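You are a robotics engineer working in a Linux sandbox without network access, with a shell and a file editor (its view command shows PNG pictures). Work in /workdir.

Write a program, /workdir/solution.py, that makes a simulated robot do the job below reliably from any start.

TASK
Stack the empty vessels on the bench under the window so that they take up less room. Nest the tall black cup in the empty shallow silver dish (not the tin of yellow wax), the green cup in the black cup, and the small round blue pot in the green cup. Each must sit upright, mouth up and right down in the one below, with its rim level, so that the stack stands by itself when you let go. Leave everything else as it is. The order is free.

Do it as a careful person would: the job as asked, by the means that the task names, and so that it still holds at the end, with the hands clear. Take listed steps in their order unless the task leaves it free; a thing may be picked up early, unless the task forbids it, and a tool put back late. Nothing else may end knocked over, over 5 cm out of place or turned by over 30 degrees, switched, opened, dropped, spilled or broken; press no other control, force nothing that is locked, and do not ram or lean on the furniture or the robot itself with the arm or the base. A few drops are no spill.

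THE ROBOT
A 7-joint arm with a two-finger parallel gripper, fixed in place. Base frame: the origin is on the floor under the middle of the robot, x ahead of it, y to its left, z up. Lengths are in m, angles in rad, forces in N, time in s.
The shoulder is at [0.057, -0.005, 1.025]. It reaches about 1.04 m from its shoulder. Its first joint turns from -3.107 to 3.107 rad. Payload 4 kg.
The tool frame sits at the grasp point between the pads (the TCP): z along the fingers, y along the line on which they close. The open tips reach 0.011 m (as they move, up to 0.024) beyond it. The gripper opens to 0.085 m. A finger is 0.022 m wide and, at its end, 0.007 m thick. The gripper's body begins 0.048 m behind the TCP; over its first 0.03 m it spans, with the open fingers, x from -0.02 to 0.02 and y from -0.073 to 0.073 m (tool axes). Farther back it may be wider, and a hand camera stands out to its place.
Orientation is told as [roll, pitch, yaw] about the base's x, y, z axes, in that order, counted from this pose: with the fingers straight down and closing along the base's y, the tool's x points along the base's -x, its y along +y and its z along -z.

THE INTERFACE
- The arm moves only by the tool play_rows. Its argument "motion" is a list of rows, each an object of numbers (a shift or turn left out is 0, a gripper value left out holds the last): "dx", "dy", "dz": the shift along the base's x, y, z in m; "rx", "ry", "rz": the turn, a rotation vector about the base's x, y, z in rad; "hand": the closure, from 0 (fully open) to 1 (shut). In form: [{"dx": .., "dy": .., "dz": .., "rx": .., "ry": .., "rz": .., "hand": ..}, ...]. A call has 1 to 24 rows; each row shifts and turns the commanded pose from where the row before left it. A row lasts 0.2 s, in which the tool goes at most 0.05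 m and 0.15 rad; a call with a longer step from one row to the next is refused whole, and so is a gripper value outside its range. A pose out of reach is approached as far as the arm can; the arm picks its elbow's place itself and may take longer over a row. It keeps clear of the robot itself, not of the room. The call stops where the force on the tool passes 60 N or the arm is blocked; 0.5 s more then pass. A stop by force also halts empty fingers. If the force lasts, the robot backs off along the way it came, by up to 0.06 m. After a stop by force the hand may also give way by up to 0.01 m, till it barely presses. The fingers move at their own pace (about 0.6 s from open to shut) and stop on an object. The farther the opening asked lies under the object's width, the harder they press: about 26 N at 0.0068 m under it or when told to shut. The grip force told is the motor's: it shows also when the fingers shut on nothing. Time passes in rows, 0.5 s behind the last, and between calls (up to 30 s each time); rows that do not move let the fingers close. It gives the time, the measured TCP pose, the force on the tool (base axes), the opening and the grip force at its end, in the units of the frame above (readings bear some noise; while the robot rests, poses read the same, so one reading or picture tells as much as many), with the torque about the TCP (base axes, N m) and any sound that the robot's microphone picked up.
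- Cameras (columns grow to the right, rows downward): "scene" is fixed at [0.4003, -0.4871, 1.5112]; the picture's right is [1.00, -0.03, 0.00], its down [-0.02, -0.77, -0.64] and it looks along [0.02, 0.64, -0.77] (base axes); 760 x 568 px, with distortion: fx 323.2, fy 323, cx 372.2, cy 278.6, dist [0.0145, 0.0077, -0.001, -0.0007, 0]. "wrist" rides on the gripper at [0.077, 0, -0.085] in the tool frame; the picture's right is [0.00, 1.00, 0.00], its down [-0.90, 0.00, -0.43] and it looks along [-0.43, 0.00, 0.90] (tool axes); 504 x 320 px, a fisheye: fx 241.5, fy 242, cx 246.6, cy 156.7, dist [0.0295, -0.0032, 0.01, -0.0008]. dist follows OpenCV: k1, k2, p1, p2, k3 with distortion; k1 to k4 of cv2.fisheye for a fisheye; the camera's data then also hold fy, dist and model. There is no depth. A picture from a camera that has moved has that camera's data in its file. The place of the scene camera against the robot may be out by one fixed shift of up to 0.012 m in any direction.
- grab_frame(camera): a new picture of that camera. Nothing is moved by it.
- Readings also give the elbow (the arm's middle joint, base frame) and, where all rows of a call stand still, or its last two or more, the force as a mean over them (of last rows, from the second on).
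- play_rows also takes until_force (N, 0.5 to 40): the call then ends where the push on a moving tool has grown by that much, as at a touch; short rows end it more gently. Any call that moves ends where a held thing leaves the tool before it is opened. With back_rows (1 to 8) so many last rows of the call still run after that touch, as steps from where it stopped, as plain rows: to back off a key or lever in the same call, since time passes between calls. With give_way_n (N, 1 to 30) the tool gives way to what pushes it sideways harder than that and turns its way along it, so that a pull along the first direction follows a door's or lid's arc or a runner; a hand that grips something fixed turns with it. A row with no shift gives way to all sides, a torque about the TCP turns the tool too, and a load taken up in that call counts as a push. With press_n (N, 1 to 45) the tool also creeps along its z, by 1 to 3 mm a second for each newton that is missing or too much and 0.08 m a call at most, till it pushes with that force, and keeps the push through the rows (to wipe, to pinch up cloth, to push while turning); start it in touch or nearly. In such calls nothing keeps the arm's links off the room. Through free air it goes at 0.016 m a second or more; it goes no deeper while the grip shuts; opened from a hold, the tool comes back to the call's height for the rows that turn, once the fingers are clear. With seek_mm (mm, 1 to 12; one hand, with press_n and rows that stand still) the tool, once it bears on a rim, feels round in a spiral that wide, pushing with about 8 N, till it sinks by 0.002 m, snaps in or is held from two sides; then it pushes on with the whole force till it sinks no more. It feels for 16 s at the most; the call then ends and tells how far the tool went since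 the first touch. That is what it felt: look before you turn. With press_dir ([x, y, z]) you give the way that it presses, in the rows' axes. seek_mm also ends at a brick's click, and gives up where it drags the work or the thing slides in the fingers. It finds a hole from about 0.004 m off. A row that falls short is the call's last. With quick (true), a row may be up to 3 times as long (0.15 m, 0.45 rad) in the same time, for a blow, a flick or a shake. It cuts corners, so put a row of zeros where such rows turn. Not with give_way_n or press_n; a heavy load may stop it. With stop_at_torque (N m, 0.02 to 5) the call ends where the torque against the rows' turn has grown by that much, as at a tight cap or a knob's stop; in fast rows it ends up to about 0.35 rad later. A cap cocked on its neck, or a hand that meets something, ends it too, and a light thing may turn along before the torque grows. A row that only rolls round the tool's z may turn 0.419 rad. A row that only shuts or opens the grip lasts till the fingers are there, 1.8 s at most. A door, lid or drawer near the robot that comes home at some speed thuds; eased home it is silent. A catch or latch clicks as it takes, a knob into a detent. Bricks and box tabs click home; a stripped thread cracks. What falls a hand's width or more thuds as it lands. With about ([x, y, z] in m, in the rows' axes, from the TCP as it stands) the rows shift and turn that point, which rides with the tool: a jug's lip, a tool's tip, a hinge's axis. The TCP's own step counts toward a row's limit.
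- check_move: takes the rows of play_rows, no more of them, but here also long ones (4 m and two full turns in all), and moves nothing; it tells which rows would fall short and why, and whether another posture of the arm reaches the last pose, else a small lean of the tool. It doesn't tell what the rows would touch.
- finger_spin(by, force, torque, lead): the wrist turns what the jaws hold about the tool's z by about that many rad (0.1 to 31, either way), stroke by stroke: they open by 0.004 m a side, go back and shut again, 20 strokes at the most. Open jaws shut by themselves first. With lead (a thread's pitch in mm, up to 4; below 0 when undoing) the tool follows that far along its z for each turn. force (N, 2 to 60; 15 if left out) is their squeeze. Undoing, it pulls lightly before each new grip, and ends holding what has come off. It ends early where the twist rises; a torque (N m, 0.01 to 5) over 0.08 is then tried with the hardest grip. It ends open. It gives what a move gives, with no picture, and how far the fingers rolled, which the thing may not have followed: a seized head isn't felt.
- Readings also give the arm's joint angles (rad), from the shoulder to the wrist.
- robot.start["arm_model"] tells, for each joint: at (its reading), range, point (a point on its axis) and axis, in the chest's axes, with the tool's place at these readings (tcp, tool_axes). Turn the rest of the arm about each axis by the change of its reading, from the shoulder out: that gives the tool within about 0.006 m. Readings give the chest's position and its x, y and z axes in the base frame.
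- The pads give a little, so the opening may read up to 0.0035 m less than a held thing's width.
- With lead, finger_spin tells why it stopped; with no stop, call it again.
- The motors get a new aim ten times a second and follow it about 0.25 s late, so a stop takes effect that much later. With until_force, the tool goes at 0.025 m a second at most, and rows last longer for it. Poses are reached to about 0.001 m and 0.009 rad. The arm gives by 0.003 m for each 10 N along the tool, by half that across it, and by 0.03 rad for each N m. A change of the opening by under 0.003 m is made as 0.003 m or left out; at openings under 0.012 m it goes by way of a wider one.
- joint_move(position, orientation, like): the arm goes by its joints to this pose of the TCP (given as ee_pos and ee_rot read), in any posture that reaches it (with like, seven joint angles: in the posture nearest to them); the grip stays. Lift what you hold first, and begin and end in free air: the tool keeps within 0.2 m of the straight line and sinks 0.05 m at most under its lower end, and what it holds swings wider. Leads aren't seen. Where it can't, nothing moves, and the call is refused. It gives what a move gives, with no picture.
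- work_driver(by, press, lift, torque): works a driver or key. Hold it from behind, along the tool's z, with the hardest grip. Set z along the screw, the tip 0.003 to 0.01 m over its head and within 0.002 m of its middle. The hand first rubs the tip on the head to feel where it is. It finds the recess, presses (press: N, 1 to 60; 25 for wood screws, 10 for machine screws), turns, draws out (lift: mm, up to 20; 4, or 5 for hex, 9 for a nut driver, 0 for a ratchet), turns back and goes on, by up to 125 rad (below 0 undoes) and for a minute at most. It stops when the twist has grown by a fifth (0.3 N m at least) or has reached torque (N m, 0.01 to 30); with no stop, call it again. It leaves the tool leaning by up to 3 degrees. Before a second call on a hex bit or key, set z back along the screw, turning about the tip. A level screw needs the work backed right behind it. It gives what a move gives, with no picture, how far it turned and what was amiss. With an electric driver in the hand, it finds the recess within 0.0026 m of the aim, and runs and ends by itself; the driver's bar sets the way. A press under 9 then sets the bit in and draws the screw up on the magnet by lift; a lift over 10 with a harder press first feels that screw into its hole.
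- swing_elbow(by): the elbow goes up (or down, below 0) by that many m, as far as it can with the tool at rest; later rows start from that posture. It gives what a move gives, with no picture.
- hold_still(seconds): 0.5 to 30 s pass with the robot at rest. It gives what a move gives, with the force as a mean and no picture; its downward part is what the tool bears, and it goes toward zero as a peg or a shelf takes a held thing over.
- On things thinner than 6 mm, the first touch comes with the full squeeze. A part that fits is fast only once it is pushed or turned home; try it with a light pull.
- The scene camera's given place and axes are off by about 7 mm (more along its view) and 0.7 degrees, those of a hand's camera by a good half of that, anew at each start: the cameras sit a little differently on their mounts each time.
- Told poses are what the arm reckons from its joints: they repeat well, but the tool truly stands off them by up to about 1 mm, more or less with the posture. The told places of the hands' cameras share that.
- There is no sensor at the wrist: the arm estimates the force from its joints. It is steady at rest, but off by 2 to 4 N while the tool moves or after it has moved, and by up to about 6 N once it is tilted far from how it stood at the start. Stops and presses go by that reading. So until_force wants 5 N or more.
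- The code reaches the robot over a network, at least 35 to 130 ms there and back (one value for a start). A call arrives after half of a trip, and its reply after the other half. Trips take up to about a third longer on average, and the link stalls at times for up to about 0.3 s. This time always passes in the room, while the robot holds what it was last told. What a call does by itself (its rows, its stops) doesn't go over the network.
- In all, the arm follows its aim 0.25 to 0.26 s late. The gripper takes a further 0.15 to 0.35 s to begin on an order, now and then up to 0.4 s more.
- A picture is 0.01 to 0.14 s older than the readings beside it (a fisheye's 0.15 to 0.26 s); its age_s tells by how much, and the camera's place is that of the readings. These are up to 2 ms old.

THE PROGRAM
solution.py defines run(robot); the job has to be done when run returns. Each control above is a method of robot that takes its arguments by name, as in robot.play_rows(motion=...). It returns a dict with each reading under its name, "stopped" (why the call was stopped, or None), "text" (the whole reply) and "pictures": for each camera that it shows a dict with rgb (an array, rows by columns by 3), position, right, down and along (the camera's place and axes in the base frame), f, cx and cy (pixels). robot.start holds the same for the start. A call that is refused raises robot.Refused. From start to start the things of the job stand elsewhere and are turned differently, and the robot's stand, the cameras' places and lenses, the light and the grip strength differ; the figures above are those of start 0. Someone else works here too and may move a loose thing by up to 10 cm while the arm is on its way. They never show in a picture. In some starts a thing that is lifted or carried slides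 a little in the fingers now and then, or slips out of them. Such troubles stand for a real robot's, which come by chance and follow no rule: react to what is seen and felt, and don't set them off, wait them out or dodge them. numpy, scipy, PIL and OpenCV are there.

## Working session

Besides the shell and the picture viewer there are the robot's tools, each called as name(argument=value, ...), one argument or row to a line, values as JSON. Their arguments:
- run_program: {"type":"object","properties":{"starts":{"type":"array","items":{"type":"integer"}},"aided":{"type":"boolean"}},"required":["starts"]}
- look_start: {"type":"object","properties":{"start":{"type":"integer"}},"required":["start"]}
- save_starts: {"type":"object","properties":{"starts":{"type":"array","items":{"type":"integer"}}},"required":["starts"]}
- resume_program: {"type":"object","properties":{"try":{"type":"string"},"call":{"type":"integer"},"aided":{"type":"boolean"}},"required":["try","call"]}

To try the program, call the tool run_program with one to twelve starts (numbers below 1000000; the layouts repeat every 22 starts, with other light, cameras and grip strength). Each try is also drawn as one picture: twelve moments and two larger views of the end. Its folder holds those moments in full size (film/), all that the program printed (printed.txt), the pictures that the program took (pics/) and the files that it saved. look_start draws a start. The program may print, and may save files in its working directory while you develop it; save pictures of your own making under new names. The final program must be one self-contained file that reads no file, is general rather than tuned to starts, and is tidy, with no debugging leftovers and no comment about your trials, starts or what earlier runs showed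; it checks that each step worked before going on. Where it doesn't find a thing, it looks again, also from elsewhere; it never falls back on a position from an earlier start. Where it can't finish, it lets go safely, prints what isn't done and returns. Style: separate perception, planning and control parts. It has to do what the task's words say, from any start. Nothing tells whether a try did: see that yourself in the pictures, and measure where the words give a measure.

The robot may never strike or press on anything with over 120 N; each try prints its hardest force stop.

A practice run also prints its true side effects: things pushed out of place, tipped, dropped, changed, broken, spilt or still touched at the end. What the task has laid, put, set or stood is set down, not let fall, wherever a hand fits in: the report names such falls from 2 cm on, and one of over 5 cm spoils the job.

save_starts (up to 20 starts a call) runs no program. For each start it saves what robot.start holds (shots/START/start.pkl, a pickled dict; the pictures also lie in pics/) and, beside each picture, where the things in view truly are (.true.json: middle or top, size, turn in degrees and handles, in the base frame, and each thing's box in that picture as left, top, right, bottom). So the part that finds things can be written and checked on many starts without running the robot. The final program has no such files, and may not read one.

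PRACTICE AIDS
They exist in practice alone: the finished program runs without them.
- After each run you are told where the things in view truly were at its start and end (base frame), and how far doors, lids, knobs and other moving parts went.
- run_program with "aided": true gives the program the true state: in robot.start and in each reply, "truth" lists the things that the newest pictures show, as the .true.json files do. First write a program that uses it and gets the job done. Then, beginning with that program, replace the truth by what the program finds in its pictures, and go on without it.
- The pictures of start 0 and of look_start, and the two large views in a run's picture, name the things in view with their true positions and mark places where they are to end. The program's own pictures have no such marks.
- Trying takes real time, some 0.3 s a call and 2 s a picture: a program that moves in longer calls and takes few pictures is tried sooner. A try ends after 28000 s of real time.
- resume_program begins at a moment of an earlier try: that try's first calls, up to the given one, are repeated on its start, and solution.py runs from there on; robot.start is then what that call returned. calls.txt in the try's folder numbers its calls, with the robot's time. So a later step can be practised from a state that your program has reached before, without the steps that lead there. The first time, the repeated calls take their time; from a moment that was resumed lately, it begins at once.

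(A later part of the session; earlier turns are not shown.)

run_program(
  starts=[2,4,5,6,16,17],
  aided=true,
)

```text
start 2: the program ran to its end; ended at 116 s after 105 calls; force stops 0; side effects: trowel tub tipped; picture: runs/011_start2/film.png
truly, at the start (base frame, m): mixing cup middle [0.359, 0.295, 0.955], turned 42.0 degrees; hard oil dish middle [0.467, 0.404, 0.918], turned -31.0 degrees; plaster cup middle [0.67, 0.116, 0.945], turned 40.0 degrees; back box middle [0.689, -0.028, 0.923], turned 105.0 degrees
truly, at the end (base frame, m): mixing cup middle [0.469, 0.403, 0.959], turned 42.0 degrees; hard oil dish middle [0.467, 0.406, 0.918], turned -31.0 degrees; plaster cup middle [0.454, 0.177, 0.947], turned 99.0 degrees; back box middle [0.689, -0.028, 0.923], turned 105.0 degrees
truly, parts that move: mixer paddle turns from 0 (shut) to 360 (open) degrees: 0 at the start, 0 to 0 on the way, 0 at the end; filler mixer speed dial turns from 0 (shut) to 150 (open) degrees: 0 at the start, 0 to 0 on the way, 0 at the end; glass cleaner spray trigger turns from 0 (shut) to 20 (open) degrees: -0 at the start, -0 to -0 on the way, -0 at the end
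Trying again: the fingers missed the black cup.
Trying again: stopped in row 12: the held thing left the tool; the commanded pose is now the measured one.
Stopping: can't make out the green cup.
Done: the black cup in the silver dish.
Not done: the green cup in the black cup.
Not done: the blue pot in the green cup.
t 115.8 pics 41

start 4: the program ran to its end; ended at 71 s after 52 calls; force stops 0; side effects: none; picture: runs/011_start4/film.png
truly, at the start (base frame, m): mixing cup middle [0.061, 0.641, 0.955], turned 131.0 degrees; hard oil dish middle [0.354, 0.329, 0.918], turned 165.0 degrees; plaster cup middle [0.503, 0.243, 0.945], turned -47.0 degrees; back box middle [0.576, 0.071, 0.923], turned 60.0 degrees; mixer paddle middle [0.339, 0.622, 1.172], turned to 0.0 degrees (shut 0.0, open 360.0)
truly, at the end (base frame, m): mixing cup middle [0.353, 0.329, 0.959], turned 92.0 degrees; hard oil dish middle [0.354, 0.33, 0.918], turned 165.0 degrees; plaster cup middle [0.352, 0.329, 0.98], turned -28.0 degrees; back box middle [0.576, 0.071, 0.923], turned 60.0 degrees; mixer paddle middle [0.339, 0.622, 1.172], turned to 0.0 degrees (shut 0.0, open 360.0)
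truly, parts that move: mixer paddle turns from 0 (shut) to 360 (open) degrees: 0 at the start, 0 to 0 on the way, 0 at the end; filler mixer head slides from 0 (shut) to 170 (open) mm: 0 at the start, 0 to 0 on the way, 0 at the end; filler mixer speed dial turns from 0 (shut) to 150 (open) degrees: 0 at the start, 0 to 0 on the way, 0 at the end; paint shaker timer dial turns from 0 (shut) to 120 (open) degrees: 0 at the start, 0 to 0 on the way, 0 at the end; paint shaker stop button slides from 0 (shut) to 3 (open) mm: -0 at the start, -0 to -0 on the way, -0 at the end; paint shaker start button slides from 0 (shut) to 3 (open) mm: -0 at the start, -0 to -0 on the way, -0 at the end; paint shaker door turns from 0 (shut) to 110 (open) degrees: 0 at the start, 0 to 0 on the way, 0 at the end
Stopping: the green cup sits askew where the fingers can't take it again.
Done: the black cup in the silver dish.
Not done: the green cup in the black cup.
Not done: the blue pot in the green cup.
t 71.4 pics 17

start 5: the program ran to its end; ended at 96 s after 69 calls; force stops 0; side effects: none; picture: runs/011_start5/film.png
truly, at the start (base frame, m): mixing cup middle [0.406, 0.197, 0.955], turned -31.0 degrees; hard oil dish middle [0.611, 0.111, 0.918], turned -6.0 degrees; plaster cup middle [0.475, -0.105, 0.945], turned 24.0 degrees; back box middle [0.438, -0.387, 0.923], turned -19.0 degrees; mixer paddle middle [0.63, 0.3, 1.172], turned to 0.0 degrees (shut 0.0, open 360.0); filler mixer head middle [0.659, 0.3, 1.394], slid to 0.0 (shut 0.0, open 0.17); filler mixer speed dial middle [0.72, 0.222, 0.98], turned to 0.0 degrees (shut 0.0, open 150.0)
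truly, at the end (base frame, m): mixing cup middle [0.609, 0.109, 0.959], turned -49.0 degrees; hard oil dish middle [0.611, 0.11, 0.918], turned -7.0 degrees; plaster cup middle [0.609, 0.109, 0.969], turned 54.0 degrees; back box middle [0.611, 0.108, 0.951], turned 48.0 degrees; mixer paddle middle [0.63, 0.3, 1.172], turned to 0.0 degrees (shut 0.0, open 360.0); oil brush middle [0.64, -0.14, 0.908], turned -86.0 degrees; filler mixer speed dial middle [0.72, 0.222, 0.98], turned to 0.0 degrees (shut 0.0, open 150.0)
truly, parts that move: mixer paddle turns from 0 (shut) to 360 (open) degrees: 0 at the start, 0 to 0 on the way, 0 at the end; filler mixer head slides from 0 (shut) to 170 (open) mm: 0 at the start, 0 to 0 on the way, 0 at the end; filler mixer speed dial turns from 0 (shut) to 150 (open) degrees: 0 at the start, 0 to 0 on the way, 0 at the end; glass cleaner spray trigger turns from 0 (shut) to 20 (open) degrees: -0 at the start, -0 to -0 on the way, -0 at the end
Done: the black cup in the silver dish.
Done: the green cup in the black cup.
Done: the blue pot in the green cup.
t 96.4 pics 22

start 6: the program ran to its end; ended at 86 s after 65 calls; force stops 0; side effects: none; picture: runs/011_start6/film.png
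truly, at the start (base frame, m): mixing cup middle [0.295, 0.394, 0.955], turned -36.0 degrees; hard oil dish middle [0.439, 0.467, 0.918], turned 98.0 degrees; plaster cup middle [0.407, 0.277, 0.945], turned -135.0 degrees; back box middle [0.63, 0.097, 0.923], turned 129.0 degrees; mixer paddle middle [0.269, 0.622, 1.172], turned to 0.0 degrees (shut 0.0, open 360.0); filler mixer head middle [0.289, 0.643, 1.394], slid to 0.0 (shut 0.0, open 0.17); filler mixer speed dial middle [0.387, 0.631, 0.98], turned to 0.0 degrees (shut 0.0, open 150.0)
truly, at the end (base frame, m): mixing cup middle [0.441, 0.465, 0.959], turned -56.0 degrees; hard oil dish middle [0.44, 0.468, 0.918], turned 98.0 degrees; plaster cup middle [0.442, 0.466, 0.97], turned -133.0 degrees; back box middle [0.63, 0.097, 0.923], turned 129.0 degrees; mixer paddle middle [0.269, 0.622, 1.172], turned to 0.0 degrees (shut 0.0, open 360.0); oil brush middle [0.587, 0.318, 0.908], turned -41.0 degrees; filler mixer speed dial middle [0.387, 0.631, 0.98], turned to 0.0 degrees (shut 0.0, open 150.0)
truly, parts that move: mixer paddle turns from 0 (shut) to 360 (open) degrees: 0 at the start, 0 to 0 on the way, 0 at the end; filler mixer head slides from 0 (shut) to 170 (open) mm: 0 at the start, 0 to 0 on the way, 0 at the end; filler mixer speed dial turns from 0 (shut) to 150 (open) degrees: 0 at the start, 0 to 0 on the way, 0 at the end
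Trying again: stopped in row 5: the held thing left the tool; the commanded pose is now the measured one.
Stopping: the green cup sits askew where the fingers can't take it again.
Done: the black cup in the silver dish.
Not done: the green cup in the black cup.
Not done: the blue pot in the green cup.
t 86.4 pics 20

start 16: the program ran to its end; ended at 112 s after 83 calls; force stops 0; side effects: none; picture: runs/011_start16/film.png
truly, at the start (base frame, m): mixing cup middle [0.416, 0.446, 0.955], turned 173.0 degrees; hard oil dish middle [0.361, 0.061, 0.918], turned -40.0 degrees; plaster cup middle [0.374, -0.193, 0.945], turned 56.0 degrees; back box middle [0.322, -0.368, 0.923], turned 4.0 degrees; mixer paddle middle [0.58, 0.25, 1.172], turned to 0.0 degrees (shut 0.0, open 360.0); oil brush middle [0.59, -0.19, 0.908], turned -86.0 degrees; filler mixer head middle [0.609, 0.25, 1.394], slid to 0.0 (shut 0.0, open 0.17); filler mixer speed dial middle [0.67, 0.172, 0.98], turned to 0.0 degrees (shut 0.0, open 150.0)
truly, at the end (base frame, m): mixing cup middle [0.36, 0.059, 0.959], turned 169.0 degrees; hard oil dish middle [0.361, 0.06, 0.918], turned -40.0 degrees; plaster cup middle [0.36, 0.059, 0.969], turned 92.0 degrees; back box middle [0.358, 0.057, 0.951], turned 63.0 degrees; mixer paddle middle [0.58, 0.25, 1.172], turned to 0.0 degrees (shut 0.0, open 360.0); filler mixer speed dial middle [0.67, 0.172, 0.98], turned to 0.0 degrees (shut 0.0, open 150.0); oil brush middle [0.59, -0.19, 0.908], turned -86.0 degrees; filler mixer head middle [0.609, 0.25, 1.394], slid to 0.0 (shut 0.0, open 0.17)
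truly, parts that move: mixer paddle turns from 0 (shut) to 360 (open) degrees: 0 at the start, 0 to 0 on the way, 0 at the end; filler mixer head slides from 0 (shut) to 170 (open) mm: 0 at the start, 0 to 0 on the way, 0 at the end; filler mixer speed dial turns from 0 (shut) to 150 (open) degrees: 0 at the start, 0 to 0 on the way, 0 at the end; paint shaker timer dial turns from 0 (shut) to 120 (open) degrees: 0 at the start, 0 to 0 on the way, 0 at the end; paint shaker door turns from 0 (shut) to 110 (open) degrees: 0 at the start, 0 to 0 on the way, 0 at the end; paint shaker stop button slides from 0 (shut) to 3 (open) mm: -0 at the start, -0 to -0 on the way, -0 at the end; paint shaker start button slides from 0 (shut) to 3 (open) mm: -0 at the start, -0 to -0 on the way, -0 at the end
Trying again: the fingers missed the black cup.
Done: the black cup in the silver dish.
Done: the green cup in the black cup.
Done: the blue pot in the green cup.
t 111.7 pics 27

start 17: the program ran to its end; ended at 57 s after 49 calls; force stops 0; side effects: none; picture: runs/011_start17/film.png
truly, at the start (base frame, m): mixing cup middle [0.278, 0.291, 0.955], turned 137.0 degrees; hard oil dish middle [0.429, 0.445, 0.918], turned 175.0 degrees; plaster cup middle [0.473, 0.175, 0.945], turned -168.0 degrees; back box middle [0.614, 0.094, 0.923], turned 54.0 degrees
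truly, at the end (base frame, m): mixing cup middle [0.434, 0.451, 0.959], turned 134.0 degrees; hard oil dish middle [0.432, 0.449, 0.918], turned 175.0 degrees; plaster cup middle [0.434, 0.451, 0.979], turned -141.0 degrees; back box middle [0.614, 0.094, 0.923], turned 54.0 degrees; mixer paddle middle [0.304, 0.587, 1.172], turned to 0.0 degrees (shut 0.0, open 360.0); filler mixer speed dial middle [0.423, 0.595, 0.98], turned to 0.0 degrees (shut 0.0, open 150.0); oil brush middle [0.622, 0.283, 0.908], turned -41.0 degrees
truly, parts that move: mixer paddle turns from 0 (shut) to 360 (open) degrees: 0 at the start, 0 to 0 on the way, 0 at the end; filler mixer head slides from 0 (shut) to 170 (open) mm: 0 at the start, 0 to 0 on the way, 0 at the end; filler mixer speed dial turns from 0 (shut) to 150 (open) degrees: 0 at the start, 0 to 0 on the way, 0 at the end
Stopping: the green cup sits askew where the fingers can't take it again.
Done: the black cup in the silver dish.
Not done: the green cup in the black cup.
Not done: the blue pot in the green cup.
t 57.4 pics 16
```

```bash
cd /workdir; for s in 4 6 17; do echo == $s; grep -v "^  pic" runs/011_start$s/events.txt | cut -c1-150 | tail -12 | grep "_rim"; done; echo == 2; grep -v "^  pic" runs/011_start2/events.txt | sed 's/F=.*q=\[.*\]//' | cut -c1-175 | awk '/^pick \[.green/{f=1} f' | head -28;  echo == 6; grep -v "^  pic" runs/011_start6/events.txt | sed 's/F=.*q=\[.*\]//' | cut -c1-175 | grep -B7 -A6 "left the"
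```

```text
== 4
    spot_rim green [0.3547 0.3371 1.0142] 0.90  (0.13,){} err=[  2.7   8.1 -10.8] tilt=1
    spot_rim green [0.3527 0.3411 0.99  ] 0.88  (0.13,){} err=[  0.7  12.1 -35. ] tilt=1
    fit_rim green [0.354  0.3319 1.0254] 0.00 116 (){} err=[2.  2.9 0.4] tilt=1
    fit_rim green [0.361  0.3417 0.9736] 0.00 132 (){} err=[  9.   12.7 -51.4] tilt=1
== 6
    spot_rim green [0.4414 0.4593 1.0162] 0.96  (0.13,){} err=[-0.6 -6.7  1.2] tilt=1
    spot_rim green [0.4374 0.4693 0.99  ] 0.78  (0.13,){} err=[ -4.6   3.3 -25. ] tilt=1
    fit_rim green [0.4426 0.4607 1.0186] 0.00 108 (){} err=[ 0.6 -5.3  3.6] tilt=1
    fit_rim green [0.4468 0.4725 0.9728] 0.00 114 (){} err=[  4.8   6.5 -42.2] tilt=1
== 17
    spot_rim green [0.4366 0.4561 1.0122] 0.89  (0.13,){} err=[  2.6   5.1 -11.8] tilt=1
    spot_rim green [0.4366 0.4601 0.99  ] 0.81  (0.13,){} err=[  2.6   9.1 -34. ] tilt=1
    fit_rim green [0.4359 0.4517 1.0254] 0.00 116 (){} err=[1.9 0.7 1.4] tilt=1
    fit_rim green [0.4412 0.4604 0.9748] 0.00 124 (){} err=[  7.2   9.4 -49.2] tilt=1
== 2
pick ['green'] truth silver[0.467 0.406 0.936]/0 black[0.469 0.403 1.014]/0 green[0.67  0.116 0.99 ]/0 blue[ 0.689 -0.028  0.946]/0
  play_rows t=54.4 p=[0.6186, 0.1219, 1.0496] r=[-0.1, -0.007, 1.541] gap=0.0299 gf=0.1  
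    spot_rim green [0.6738 0.1199 0.99  ] 0.90  (0.13,){} err=[3.8 3.9 0. ] tilt=0
    fit_rim green [0.6735 0.119  0.9924] 0.00 111 (){} err=[3.5 3.  2.4] tilt=0
  play_rows t=55.6 p=[0.6211, 0.1209, 1.0246] r=[-0.098, 0.007, 1.541] gap=0.0299 gf=0.1  
  play_rows t=57.2 p=[0.6235, 0.1207, 0.9991] r=[-0.098, -0.006, 1.539] gap=0.0299 gf=0.1  
  play_rows t=58.7 p=[0.6237, 0.1205, 0.9998] r=[-0.101, -0.007, 1.539] gap=0.0048 gf=42.3  
  play_rows t=59.7 p=[0.6233, 0.1205, 1.0185] r=[-0.097, 0.005, 1.548] gap=0.0048 gf=42.6  
    spot_rim green [0.6771 0.1234 1.0085] 0.91  (0.014,){'least_shown': 0.4, 'by_colour': False} err=[ 4.1  6.4 -0.5] tilt=2
    fit_rim green [0.681  0.1232 1.0061] 0.00 77 (){} err=[ 8.   6.2 -2.9] tilt=2
    fit_rim green [0.6769 0.1219 1.0101] 0.03 78 (){'unknowns': 5} err=[3.9 4.9 1.1] tilt=2
place ['black'] truth silver[0.467 0.406 0.936]/0 black[0.469 0.403 1.014]/0 green[0.673 0.117 1.009]/2 blue[ 0.689 -0.028  0.946]/0
  play_rows t=62.9 p=[0.5184, 0.2691, 1.1422] r=[-0.106, 0.003, 1.86] gap=0.0 gf=36.1  stopped in row 12: the held thing left the tool; the commanded pose is
recover [] truth silver[0.467 0.406 0.936]/0 black[0.469 0.403 1.014]/0 green[0.454 0.177 0.992]/84 blue[ 0.689 -0.028  0.946]/0
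let_go [] truth silver[0.467 0.406 0.936]/0 black[0.469 0.403 1.014]/0 green[0.454 0.177 0.992]/84 blue[ 0.689 -0.028  0.946]/0
  play_rows t=64.5 p=[0.5184, 0.269, 1.1423] r=[-0.104, 0.002, 1.859] gap=0.0147 gf=0.0  
  play_rows t=65.6 p=[0.5177, 0.2687, 1.1723] r=[-0.104, 0.002, 1.859] gap=0.0147 gf=0.1  
  hold_still t=67.2 p=[0.5178, 0.2685, 1.1722] r=[-0.104, 0.002, 1.859] gap=0.0147 gf=0.1  
inspect ['green'] truth silver[0.467 0.406 0.936]/0 black[0.469 0.403 1.014]/0 green[0.454 0.177 0.992]/84 blue[ 0.689 -0.028  0.946]/0
  play_rows t=68.4 p=[0.5254, 0.2758, 1.0994] r=[-0.104, 0.003, 1.859] gap=0.0299 gf=0.0  
    spot_rim green [0.4785 0.2015 0.99  ] 0.04  (0.13,){} err=[24.5 24.5 -2. ] tilt=84
survey [] truth silver[0.467 0.406 0.936]/0 black[0.469 0.403 1.014]/0 green[0.454 0.177 0.992]/84 blue[ 0.689 -0.028  0.946]/0
  play_rows t=70.7 p=[0.3324, 0.1349, 1.0996] r=[-0.005, -0.009, 1.752] gap=0.0299 gf=0.1  
  play_rows t=72.6 p=[0.3337, 0.1362, 1.2202] r=[0.007, 0.002, 2.045] gap=0.0299 gf=0.0  
  play_rows t=73.7 p=[0.3179, 0.1628, 1.2203] r=[0.0, 0.002, 2.143] gap=0.0299 gf=0.1  
  play_rows t=77.0 p=[0.2495, -0.2487, 1.2198] r=[0.0, 0.0, 0.677] gap=0.0299 gf=0.1  
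  play_rows t=77.9 p=[0.2504, -0.2474, 1.2202] r=[-0.004, 0.003, 0.67] gap=0.0299 gf=0.1  
  play_rows t=80.2 p=[0.3189, -0.1696, 1.2207] r=[0.0, 0.001, 1.014] gap=0.0299 gf=0.1  
== 6
  play_rows t=29.4 p=[0.2608, 0.3523, 1.014] r=[-0.084, 0.007, 2.368] gap=0.0304 gf=0.1  
  play_rows t=30.6 p=[0.2605, 0.3523, 1.0145] r=[-0.087, 0.009, 2.37] gap=0.0035 gf=32.3  
  play_rows t=31.7 p=[0.2605, 0.3516, 1.0342] r=[-0.082, -0.007, 2.37] gap=0.0035 gf=31.9  
    spot_rim black [0.2981 0.3838 1.0294] 0.93  (0.014,){'least_shown': 0.4, 'by_colour': False} err=[ 1.1 -5.2 -0.6] tilt=2
    fit_rim black [0.3001 0.383  1.0294] 0.00 79 (){} err=[ 3.1 -6.  -0.6] tilt=2
    fit_rim black [0.301  0.3849 1.027 ] 0.03 82 (){'unknowns': 5} err=[ 4.  -4.1 -3. ] tilt=2
place ['silver'] truth silver[0.439 0.467 0.936]/0 black[0.297 0.389 1.03 ]/2 green[0.407 0.277 0.99 ]/0 blue[0.63  0.097 0.946]/0
  play_rows t=33.4 p=[0.2755, 0.3638, 1.1287] r=[-0.084, 0.002, 2.353] gap=0.0 gf=26.2  stopped in row 5: the held thing left the tool; the commanded pose is 
recover [] truth silver[0.439 0.467 0.936]/0 black[0.266 0.357 1.01 ]/0 green[0.407 0.277 0.99 ]/0 blue[0.63  0.097 0.946]/0
let_go [] truth silver[0.439 0.467 0.936]/0 black[0.266 0.357 1.01 ]/0 green[0.407 0.277 0.99 ]/0 blue[0.63  0.097 0.946]/0
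  play_rows t=34.6 p=[0.2756, 0.3638, 1.1287] r=[-0.084, 0.002, 2.353] gap=0.0147 gf=0.1  
  play_rows t=35.6 p=[0.2753, 0.3638, 1.1593] r=[-0.085, 0.002, 2.353] gap=0.0147 gf=0.0  
  hold_still t=37.3 p=[0.2753, 0.3638, 1.159] r=[-0.084, 0.002, 2.353] gap=0.0147 gf=0.1  
inspect ['black'] truth silver[0.439 0.467 0.936]/0 black[0.266 0.357 1.01 ]/0 green[0.407 0.277 0.99 ]/0 blue[0.63  0.097 0.946]/0
```

View /workdir/runs/011_start2/film.png

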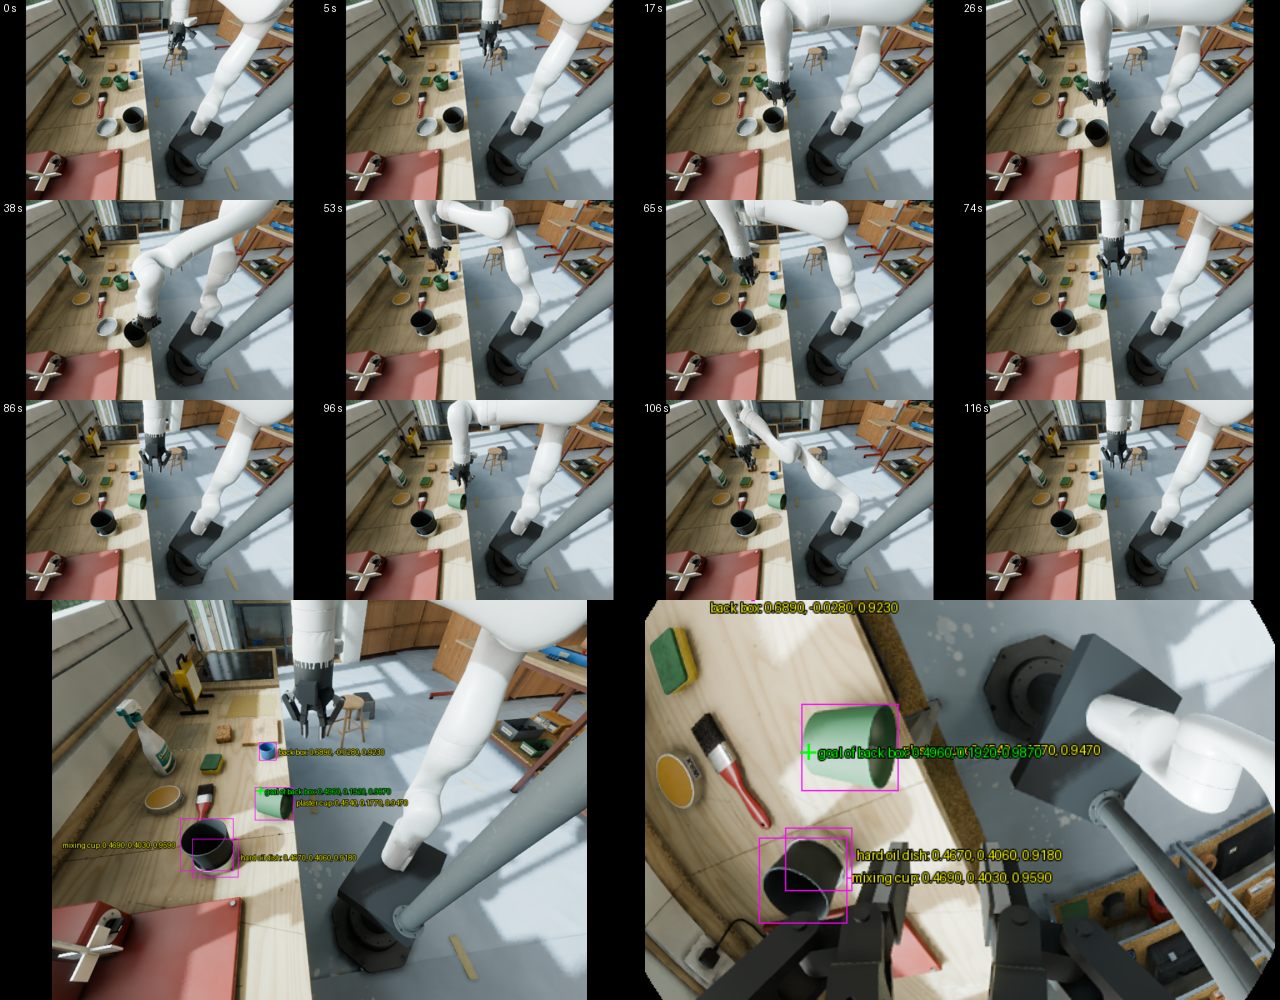

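```bash
cd /workdir && wc -l dev/main.py dev/wrap.py && sed -n 1,380p dev/main.py
```

```text
  774 dev/main.py
   62 dev/wrap.py
  836 total
"""Nest the black cup in the silver dish, the green cup in the black cup and the blue pot in the green cup.

Each vessel is found by its round rim and its colour, pinched by the wall, lowered into the one below
until the arm feels it arrive, let go, and then looked at again to see that it sits there.
Lengths are in m and angles in rad, in the robot's base frame unless tool axes are named.
"""
import itertools
import math
from collections import namedtuple
from dataclasses import dataclass, replace

import cv2
import numpy as np
from scipy import ndimage
from scipy.signal import fftconvolve
from scipy.spatial.transform import Rotation

UP = np.array([0.0, 0.0, 1.0])
SHOULDER = np.array([0.057, -0.005])
BENCH_Z = 0.9
FINGER_TIP = 0.024      # how far the nearly shut fingers reach beyond the TCP


@dataclass(frozen=True)
class Vessel:
    label: str
    colour: str
    height: float
    radius: float           # outside, at the rim
    wall: float
    taper: float = 0.0      # the radius lost for each m below the rim
    bite: float = 0.0       # how far below the rim the finger tips take the wall
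    seat: float = 0.0       # its rim's height over the rim below when it is right down
    play: float = 0.0       # how much higher than that the fingers may have to let it go
    aside: float = 0.0      # how far off the middle it goes in, to leave room for the outer finger
    release: float = 0.015  # the opening that lets it go
    lugs: bool = False      # two screw lugs face each other inside the rim

    @property
    def standing(self):
        """The height of the rim while the vessel stands on the bench."""
        return BENCH_Z + self.height


DISH = Vessel("silver dish", "silver", 0.036, 0.0542, 0.001)
BLACK = Vessel("black cup", "black", 0.110, 0.055, 0.003, taper=0.085, bite=0.020, seat=0.078, play=0.008)
GREEN = Vessel("green cup", "green", 0.090, 0.052, 0.003, taper=0.1, bite=0.015, seat=0.001, play=0.020)
BLUE = Vessel("blue pot", "blue", 0.045, 0.033, 0.003, bite=0.012, seat=-0.041, play=0.022,
              aside=0.005, release=0.010, lugs=True)
VESSELS = (DISH, BLACK, GREEN, BLUE)
STEPS = ((BLACK, DISH), (GREEN, BLACK), (BLUE, GREEN))


def heading(angle):
    return np.stack([np.cos(angle), np.sin(angle), np.zeros_like(angle)], -1)


def bearing(point):
    """The direction of a point as seen from the shoulder."""
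    return math.atan2(point[1] - SHOULDER[1], point[0] - SHOULDER[0])


def apart(a, b):
    """The level distance between points."""
    return np.linalg.norm(np.asarray(a)[..., :2] - np.asarray(b)[..., :2], axis=-1)


def at_height(points, z):
    points = np.asarray(points)[..., :2]
    return np.concatenate([points, np.full(points.shape[:-1] + (1,), z)], -1)


def ramp(value, zero, one):
    return np.clip((value - zero) / (one - zero), 0.0, 1.0)


# ------------------------------------------------------------------------------------------ perception

CELL = 0.002                                    # of the level maps on which rims are searched
AREA = ((-0.15, -0.75), (0.95, 0.85))           # the corners of what the arm can reach
SPOKES = heading(np.linspace(0, 2 * math.pi, 120, endpoint=False))
PROFILE_STEP = 0.00025
PROFILE = np.arange(-48, 49) * PROFILE_STEP     # offsets across a rim

Fit = namedtuple("Fit", "centre tilt match")


class View:
    """A picture with its camera: tells the colour at points of the room, and which of them it shows."""

    def __init__(self, picture, hand=None, height_error=0.0):
        self.rgb = cv2.GaussianBlur(np.asarray(picture["rgb"], np.float32), (0, 0), 0.7)
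        self.origin = np.array(picture["position"], float) - height_error * UP
        u, _, v = np.linalg.svd(np.array([picture[k] for k in ("right", "down", "along")], float))
        self.axes = u @ v
        self.focal = np.array([picture["f"], picture.get("fy", picture["f"])])
        self.middle = np.array([picture["cx"], picture["cy"]])
        self.dist = np.array(picture.get("dist", [0.0] * 5), float)
        self.fisheye = picture.get("model") == "fisheye"
        self.hand = hand    # (TCP, tool axes, opening) if the fingers are in the picture
        self.held = None    # (vessel, rim centre) if they hold one

    def sample(self, points):
        pixels, shown = self._project(points)
        rows, columns = self.rgb.shape[:2]
        shown &= (pixels > 1).all(-1) & (pixels < [columns - 2, rows - 2]).all(-1)
        if self.hand:
            shown &= ~self._behind_fingers(points - self.origin)
        if self.held:
            shown &= ~self._behind_held(points - self.origin)
        return cv2.remap(self.rgb, pixels.astype(np.float32), None, cv2.INTER_LINEAR), shown

    def _project(self, points):
        x, y, z = np.moveaxis((points - self.origin) @ self.axes.T, -1, 0)
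        across = np.hypot(x, y) + 1e-9
        angle, k = np.arctan2(across, z), self.dist
        if self.fisheye:
            gain = angle * np.polyval([k[3], k[2], k[1], k[0], 1], angle ** 2) / across
            u, v = x * gain, y * gain
        else:
            a, b = x / np.maximum(z, 1e-3), y / np.maximum(z, 1e-3)
            square = a * a + b * b
            gain = np.polyval([k[4], k[1], k[0], 1], square)
            u = a * gain + 2 * k[2] * a * b + k[3] * (square + 2 * a * a)
            v = b * gain + 2 * k[3] * a * b + k[2] * (square + 2 * b * b)
        return np.stack([u, v], -1) * self.focal + self.middle, angle < 1.08

    def _behind_fingers(self, rays):
        """Tests the rays against the outline of the fingers and their links, on the plane of their sides."""
        tcp, axes, opening = self.hand
        eye, rays = (self.origin - tcp) @ axes, rays @ axes
        length = (0.011 - eye[0]) / np.minimum(rays[..., 0], -1e-6)
        y = np.abs(eye[1] + length * rays[..., 1]) - opening / 2
        z = eye[2] + length * rays[..., 2]
        fingers = (z < 0.029) & (y > -0.006) & (y < 0.020)
        links = (z < -0.014) & (y < 0.027 - 0.6 * z)
        return fingers | links

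    def _behind_held(self, rays):
        vessel, rim = self.held
        hidden = np.zeros(rays.shape[:-1], bool)
        for depth in np.linspace(0, vessel.height, 6):
            crossing = self.origin + rays * (rim[2] - depth - self.origin[2]) / rays[..., 2:]
            hidden |= apart(crossing, rim) < vessel.radius - vessel.taper * depth + 0.003
        return hidden


def likeness(image, colour):
    """How well each pixel has the named colour, from 0 to 1, in sun or shade."""
    r, g, b = np.moveaxis(image, -1, 0)
    level = image.max(-1) + 20
    if colour == "red":
        return ramp((r - g) / level, 0.1, 0.18) * ramp((g - b) / np.maximum(r - g, 1), 0.6, 0.35)
    green = ramp((g - np.maximum(r, b)) / level, 0.04, 0.12)
    if colour == "green":
        return green
    blue = ramp((b - g) / level, 0.08, 0.18) * ramp((b - r) / level, 0.2, 0.35)
    if colour == "blue":
        return blue
    plain, warmth = (1 - green) * (1 - blue), (r - b) / level
    if colour == "black":
        return plain * ramp(level, 130, 85) * ramp(warmth, 0.4, 0.25)
    return plain * ramp(level, 75, 105) * ramp(warmth, 0.14, 0.06)


def level_grid(low, high, cell=CELL):
    return np.stack(np.meshgrid(np.arange(low[0], high[0], cell), np.arange(low[1], high[1], cell)), -1)


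def rim_map(view, vessel, grid, z, least_shown=0.8, by_colour=True):
    """Scores each cell, up to 1, as the centre of the vessel's rim at the height z.

    The score is the share of the rim along which edges run with it, lowered where the mouth has another
    colour and where less than least_shown of the rim is in view.
    """
    image, shown = view.sample(at_height(grid, z))
    shown = ndimage.binary_erosion(shown).astype(np.float32)
    gx, gy = (cv2.Sobel(image, cv2.CV_32F, *order, scale=1 / 8) for order in ((1, 0), (0, 1)))
    xx, yy, xy = (cv2.GaussianBlur(g.mean(-1) * shown, (0, 0), 0.7) for g in (gx * gx, gy * gy, gx * gy))
    weight = shown / (xx + yy + 4.0)

    size = int(vessel.radius / CELL) + 4
    x, y = np.meshgrid(*[np.arange(-size, size + 1) * CELL] * 2)
    radius, angle = np.hypot(x, y), np.arctan2(y, x)
    ring = np.exp(-0.5 * ((radius - vessel.radius + vessel.wall / 2) / 0.0015) ** 2)
    ring /= ring.sum()
    score = (fftconvolve((xx - yy) * weight, ring * np.cos(2 * angle), "same")
             + fftconvolve(2 * xy * weight, ring * np.sin(2 * angle), "same"))
    score /= np.maximum(fftconvolve(shown, ring, "same"), least_shown)
    if by_colour:
        mouth = (radius < 0.9 * vessel.radius).astype(np.float32)
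        coloured = fftconvolve(likeness(image, vessel.colour) * shown, mouth, "same")
        score *= ramp(coloured / np.maximum(fftconvolve(shown, mouth, "same"), 10), 0.1, 0.6)
    return score


def peak(scores, grid, z):
    cell = np.unravel_index(np.argmax(scores), scores.shape)
    return float(scores[cell]), at_height(grid[cell], z)


def spot_rim(view, vessel, near, within, **options):
    """The best (score, centre) for a rim at the height of a point and within a distance of it."""
    margin = within + vessel.radius + 0.012
    grid = level_grid(near[:2] - margin, near[:2] + margin)
    scores = rim_map(view, vessel, grid, near[2], **options)
    return peak(np.where(apart(grid, near) <= within, scores, -1.0), grid, near[2])


def fit_rim(view, vessel, centre, unknowns=3):
    """Fits the rim to the edges in the picture.

    Two unknowns are x and y, three add the height and five the tilt.
    """
    centre, slope = np.array(centre, float), np.zeros(2)
    spokes, half_wall = np.arange(len(SPOKES)), round(vessel.wall / 2 / PROFILE_STEP)
    span = 4 if unknowns <= 3 else 2
    trials = np.array(list(itertools.product(range(-span, span + 1), repeat=unknowns)))
    for step in (0.0012, 0.0008, 0.0004, 0.0002):
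        points = centre + (vessel.radius - vessel.wall / 2) * SPOKES
        points[:, 2] += vessel.radius * SPOKES[:, :2] @ slope
        image, shown = view.sample(points[:, None] + PROFILE[:, None] * SPOKES[:, None])
        edges = np.linalg.norm(np.gradient(image, axis=1), axis=-1) * shown
        if vessel is GREEN:     # once nested, its rim lies right beside the black one
            edges *= 0.1 + 0.9 * np.roll(likeness(image, vessel.colour), 5, 1)
        edges = np.sqrt(edges / (edges.max(1, keepdims=True) + 0.5))
        edges = ndimage.gaussian_filter1d(edges, max(step / PROFILE_STEP / 2, 1), axis=1)

        # The rim's inner edge is the clearer one on the camera's side, its outer edge on the far side.
        rays = points - view.origin
        facing = ((SPOKES - vessel.taper * UP) * rays).sum(1, keepdims=True) < 0
        inner, outer = np.roll(edges, half_wall, 1), np.roll(edges, -half_wall, 1)
        match = np.where(facing, inner + 0.6 * outer, outer + 0.6 * inner)

        # How far each unknown moves the rim along each spoke; height changes along the line of sight.
        sight = (centre - view.origin) / (centre - view.origin)[2]
        rise = 2 * (rays * SPOKES).sum(1) / -rays[:, 2]
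        x, y = SPOKES[:, 0], SPOKES[:, 1]
        effects = np.stack([x, y, rise + 2 * SPOKES @ sight, rise * x, rise * y])[:unknowns]
        index = np.clip((step * trials @ effects - PROFILE[0]) / PROFILE_STEP, 0, len(PROFILE) - 1.01)
        whole, part = index.astype(int), index % 1
        scores = (match[spokes, whole] * (1 - part) + match[spokes, whole + 1] * part).sum(1)
        change = np.zeros(5)
        change[:unknowns] = step * trials[np.argmax(scores)]
        centre += at_height(change, 0.0) + 2 * change[2] * sight
        slope += 2 * change[3:] / vessel.radius
    return Fit(centre, math.atan(np.linalg.norm(slope)), scores.max())


def lug_direction(view, vessel, centre):
    """The direction of the line through the two white lugs inside a rim."""
    radii = vessel.radius - np.linspace(0.0045, 0.0085, 9)
    image, shown = view.sample(centre + radii[:, None] * SPOKES[:, None])
    white = image.min(-1).mean(1)
    spots = (white - ndimage.grey_opening(white, 9, mode="wrap")) * shown.all(1)
    x, y, _ = SPOKES[np.argmax(spots.reshape(2, -1).sum(0))]
    return math.atan2(y, x)


class MixerMap:
    """Where the mixer's red base plate lies. Its column, paddle, head and handle all stand over it."""

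    CELL, PLATE_Z, INSET = 0.01, BENCH_Z + 0.02, 0.045

    def __init__(self):
        self.grid = level_grid(*AREA, self.CELL)
        self.red, self.seen = np.zeros((2,) + self.grid.shape[:2])
        self.outside = np.ones(self.grid.shape[:2])

    def add(self, view):
        image, shown = view.sample(at_height(self.grid, self.PLATE_Z))
        self.red += likeness(image, "red") * shown
        self.seen += shown
        red = ndimage.binary_opening(self.red > 0.3 * self.seen, np.ones((4, 4)))
        labels, count = ndimage.label(red)
        plate = np.zeros(red.shape, np.uint8)
        for label in range(1, count + 1):
            cells = np.argwhere(labels == label)[:, ::-1]
            if len(cells) * self.CELL ** 2 > 0.008:
                cv2.fillConvexPoly(plate, cv2.convexHull(cells.astype(np.int32)), 1)
        if plate.any():
            self.outside = self.CELL * (ndimage.distance_transform_edt(1 - plate)
                                        - ndimage.distance_transform_edt(plate))

    def distance(self, points):
        """The level distance of points from the mixer's tall parts."""
        cells = (points[:, :2] - AREA[0]) / self.CELL
        return ndimage.map_coordinates(self.outside, cells.T[::-1], order=1, mode="nearest") + self.INSET


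# -------------------------------------------------------------------------------------------- planning

FINGERS_DOWN = np.diag([-1.0, 1.0, -1.0])
RING, RING_Z = 0.31, 1.22       # the arc round the shoulder, clear of the bench's things, for looking round
BEARINGS = (-0.9, 1.5)          # that arc's ends
WRIST_ANGLES = np.linspace(-2.7, -0.8, 20)      # of the last joint; they keep the camera on the right
BEST_WRIST_ANGLE = -1.8
HAND_SPHERES = np.array([       # x, y, z in tool axes, and radius: fingers, links, body, cameras, wrist
    (0, 0.022, 0.008, 0.015), (0, -0.022, 0.008, 0.015), (0, 0.04, -0.04, 0.03), (0, -0.04, -0.04, 0.03),
    (0, 0, -0.09, 0.05), (0.077, 0, -0.095, 0.03), (0.06, 0, -0.2, 0.05), (0, 0, -0.31, 0.05)])


@dataclass(frozen=True)
class Pose:
    """The tool pointing down, turned by yaw, and leaning about its x as a tapered wall does."""
    position: np.ndarray
    yaw: float
    lean: float = 0.0

    @property
    def axes(self):
        return Rotation.from_euler("xyz", [-self.lean, 0, self.yaw]).as_matrix() @ FINGERS_DOWN

    @property
    def side(self):
        """The direction from a pinched vessel's middle to the fingers."""
        return heading(self.yaw + math.pi / 2)

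    def at_height(self, z):
        return replace(self, position=at_height(self.position, z))

    def shifted(self, shift):
        return replace(self, position=self.position + shift)


def yaw_for(point, wrist_angle):
    return bearing(point) + wrist_angle + math.pi


def ring_pose(direction, z=RING_Z, wrist_angle=-math.pi / 2):
    position = at_height(SHOULDER, z) + RING * heading(direction)
    return Pose(position, yaw_for(position, wrist_angle))


def pinch_pose(vessel, rim, yaw):
    """The pose with one finger on either side of the wall of a vessel whose rim's centre is given."""
    pose = Pose(rim, yaw, vessel.taper)
    wall = vessel.radius - vessel.wall - vessel.taper * vessel.bite
    return pose.shifted(wall * pose.side - vessel.bite * UP - FINGER_TIP * pose.axes[:, 2])


def look_pose(vessel, rim, yaw):
    """A pose over the pinch from which the hand's camera shows the whole rim."""
    return pinch_pose(vessel, rim, yaw).at_height(max(rim[2] + 0.11, BENCH_Z + 0.18))


def crowding(pose, mixer, others):
    """Grows as the hand and forearm come too near to the mixer or to the vessels given with their rims."""
    centres = pose.position + HAND_SPHERES[:, :3] @ pose.axes.T
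    forearm = centres[-1] - np.outer([0.08, 0.16], heading(bearing(centres[-1])))
    centres, radii = np.vstack([centres, forearm]), np.append(HAND_SPHERES[:, 3], [0.05, 0.05])
    lacking = [0.05 + radii - mixer.distance(centres)]
    for vessel, rim in others.items():
        gap = np.hypot(np.maximum(apart(centres, rim) - vessel.radius, 0), np.maximum(centres[:, 2] - rim[2], 0))
        lacking.append(0.02 + radii - gap)
    return float(np.sum((np.maximum(lacking, 0) / 0.01) ** 2))


def choose_yaw(vessel, rim, mixer, others, lugs=None):
    """The yaw at which the hand has most room to hold the vessel there, with the fingers off its lugs."""
    def cost(wrist_angle):
        pose = pinch_pose(vessel, rim, yaw_for(rim, wrist_angle))
        on_lug = lugs is not None and abs(pose.side @ heading(lugs)) > math.cos(0.85)
        return crowding(pose, mixer, others) + (wrist_angle - BEST_WRIST_ANGLE) ** 2 + 100 * on_lug
    return yaw_for(rim, min(WRIST_ANGLES, key=cost))


def swing(start, goal, tuck):
    """Poses along a swing round the shoulder, drawn in by tuck on the way."""
    ends = [(apart(p.position, SHOULDER), bearing(p.position), p.position[2], p.yaw, p.lean) for p in (start, goal)]
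    poses = []
    for share in np.linspace(0, 1, 25):
        reach, direction, z, yaw, lean = np.array(ends).T @ [1 - share, share]
        reach = max(reach - tuck * math.sin(math.pi * share) ** 0.6, min(reach, RING - 0.02))
        poses.append(Pose(at_height(SHOULDER, z) + reach * heading(direction), yaw, lean))
    return poses


def route(start, goal, mixer, others, hang):
    """The shortest way round the mixer, no higher than it takes to pass over the other vessels.
```

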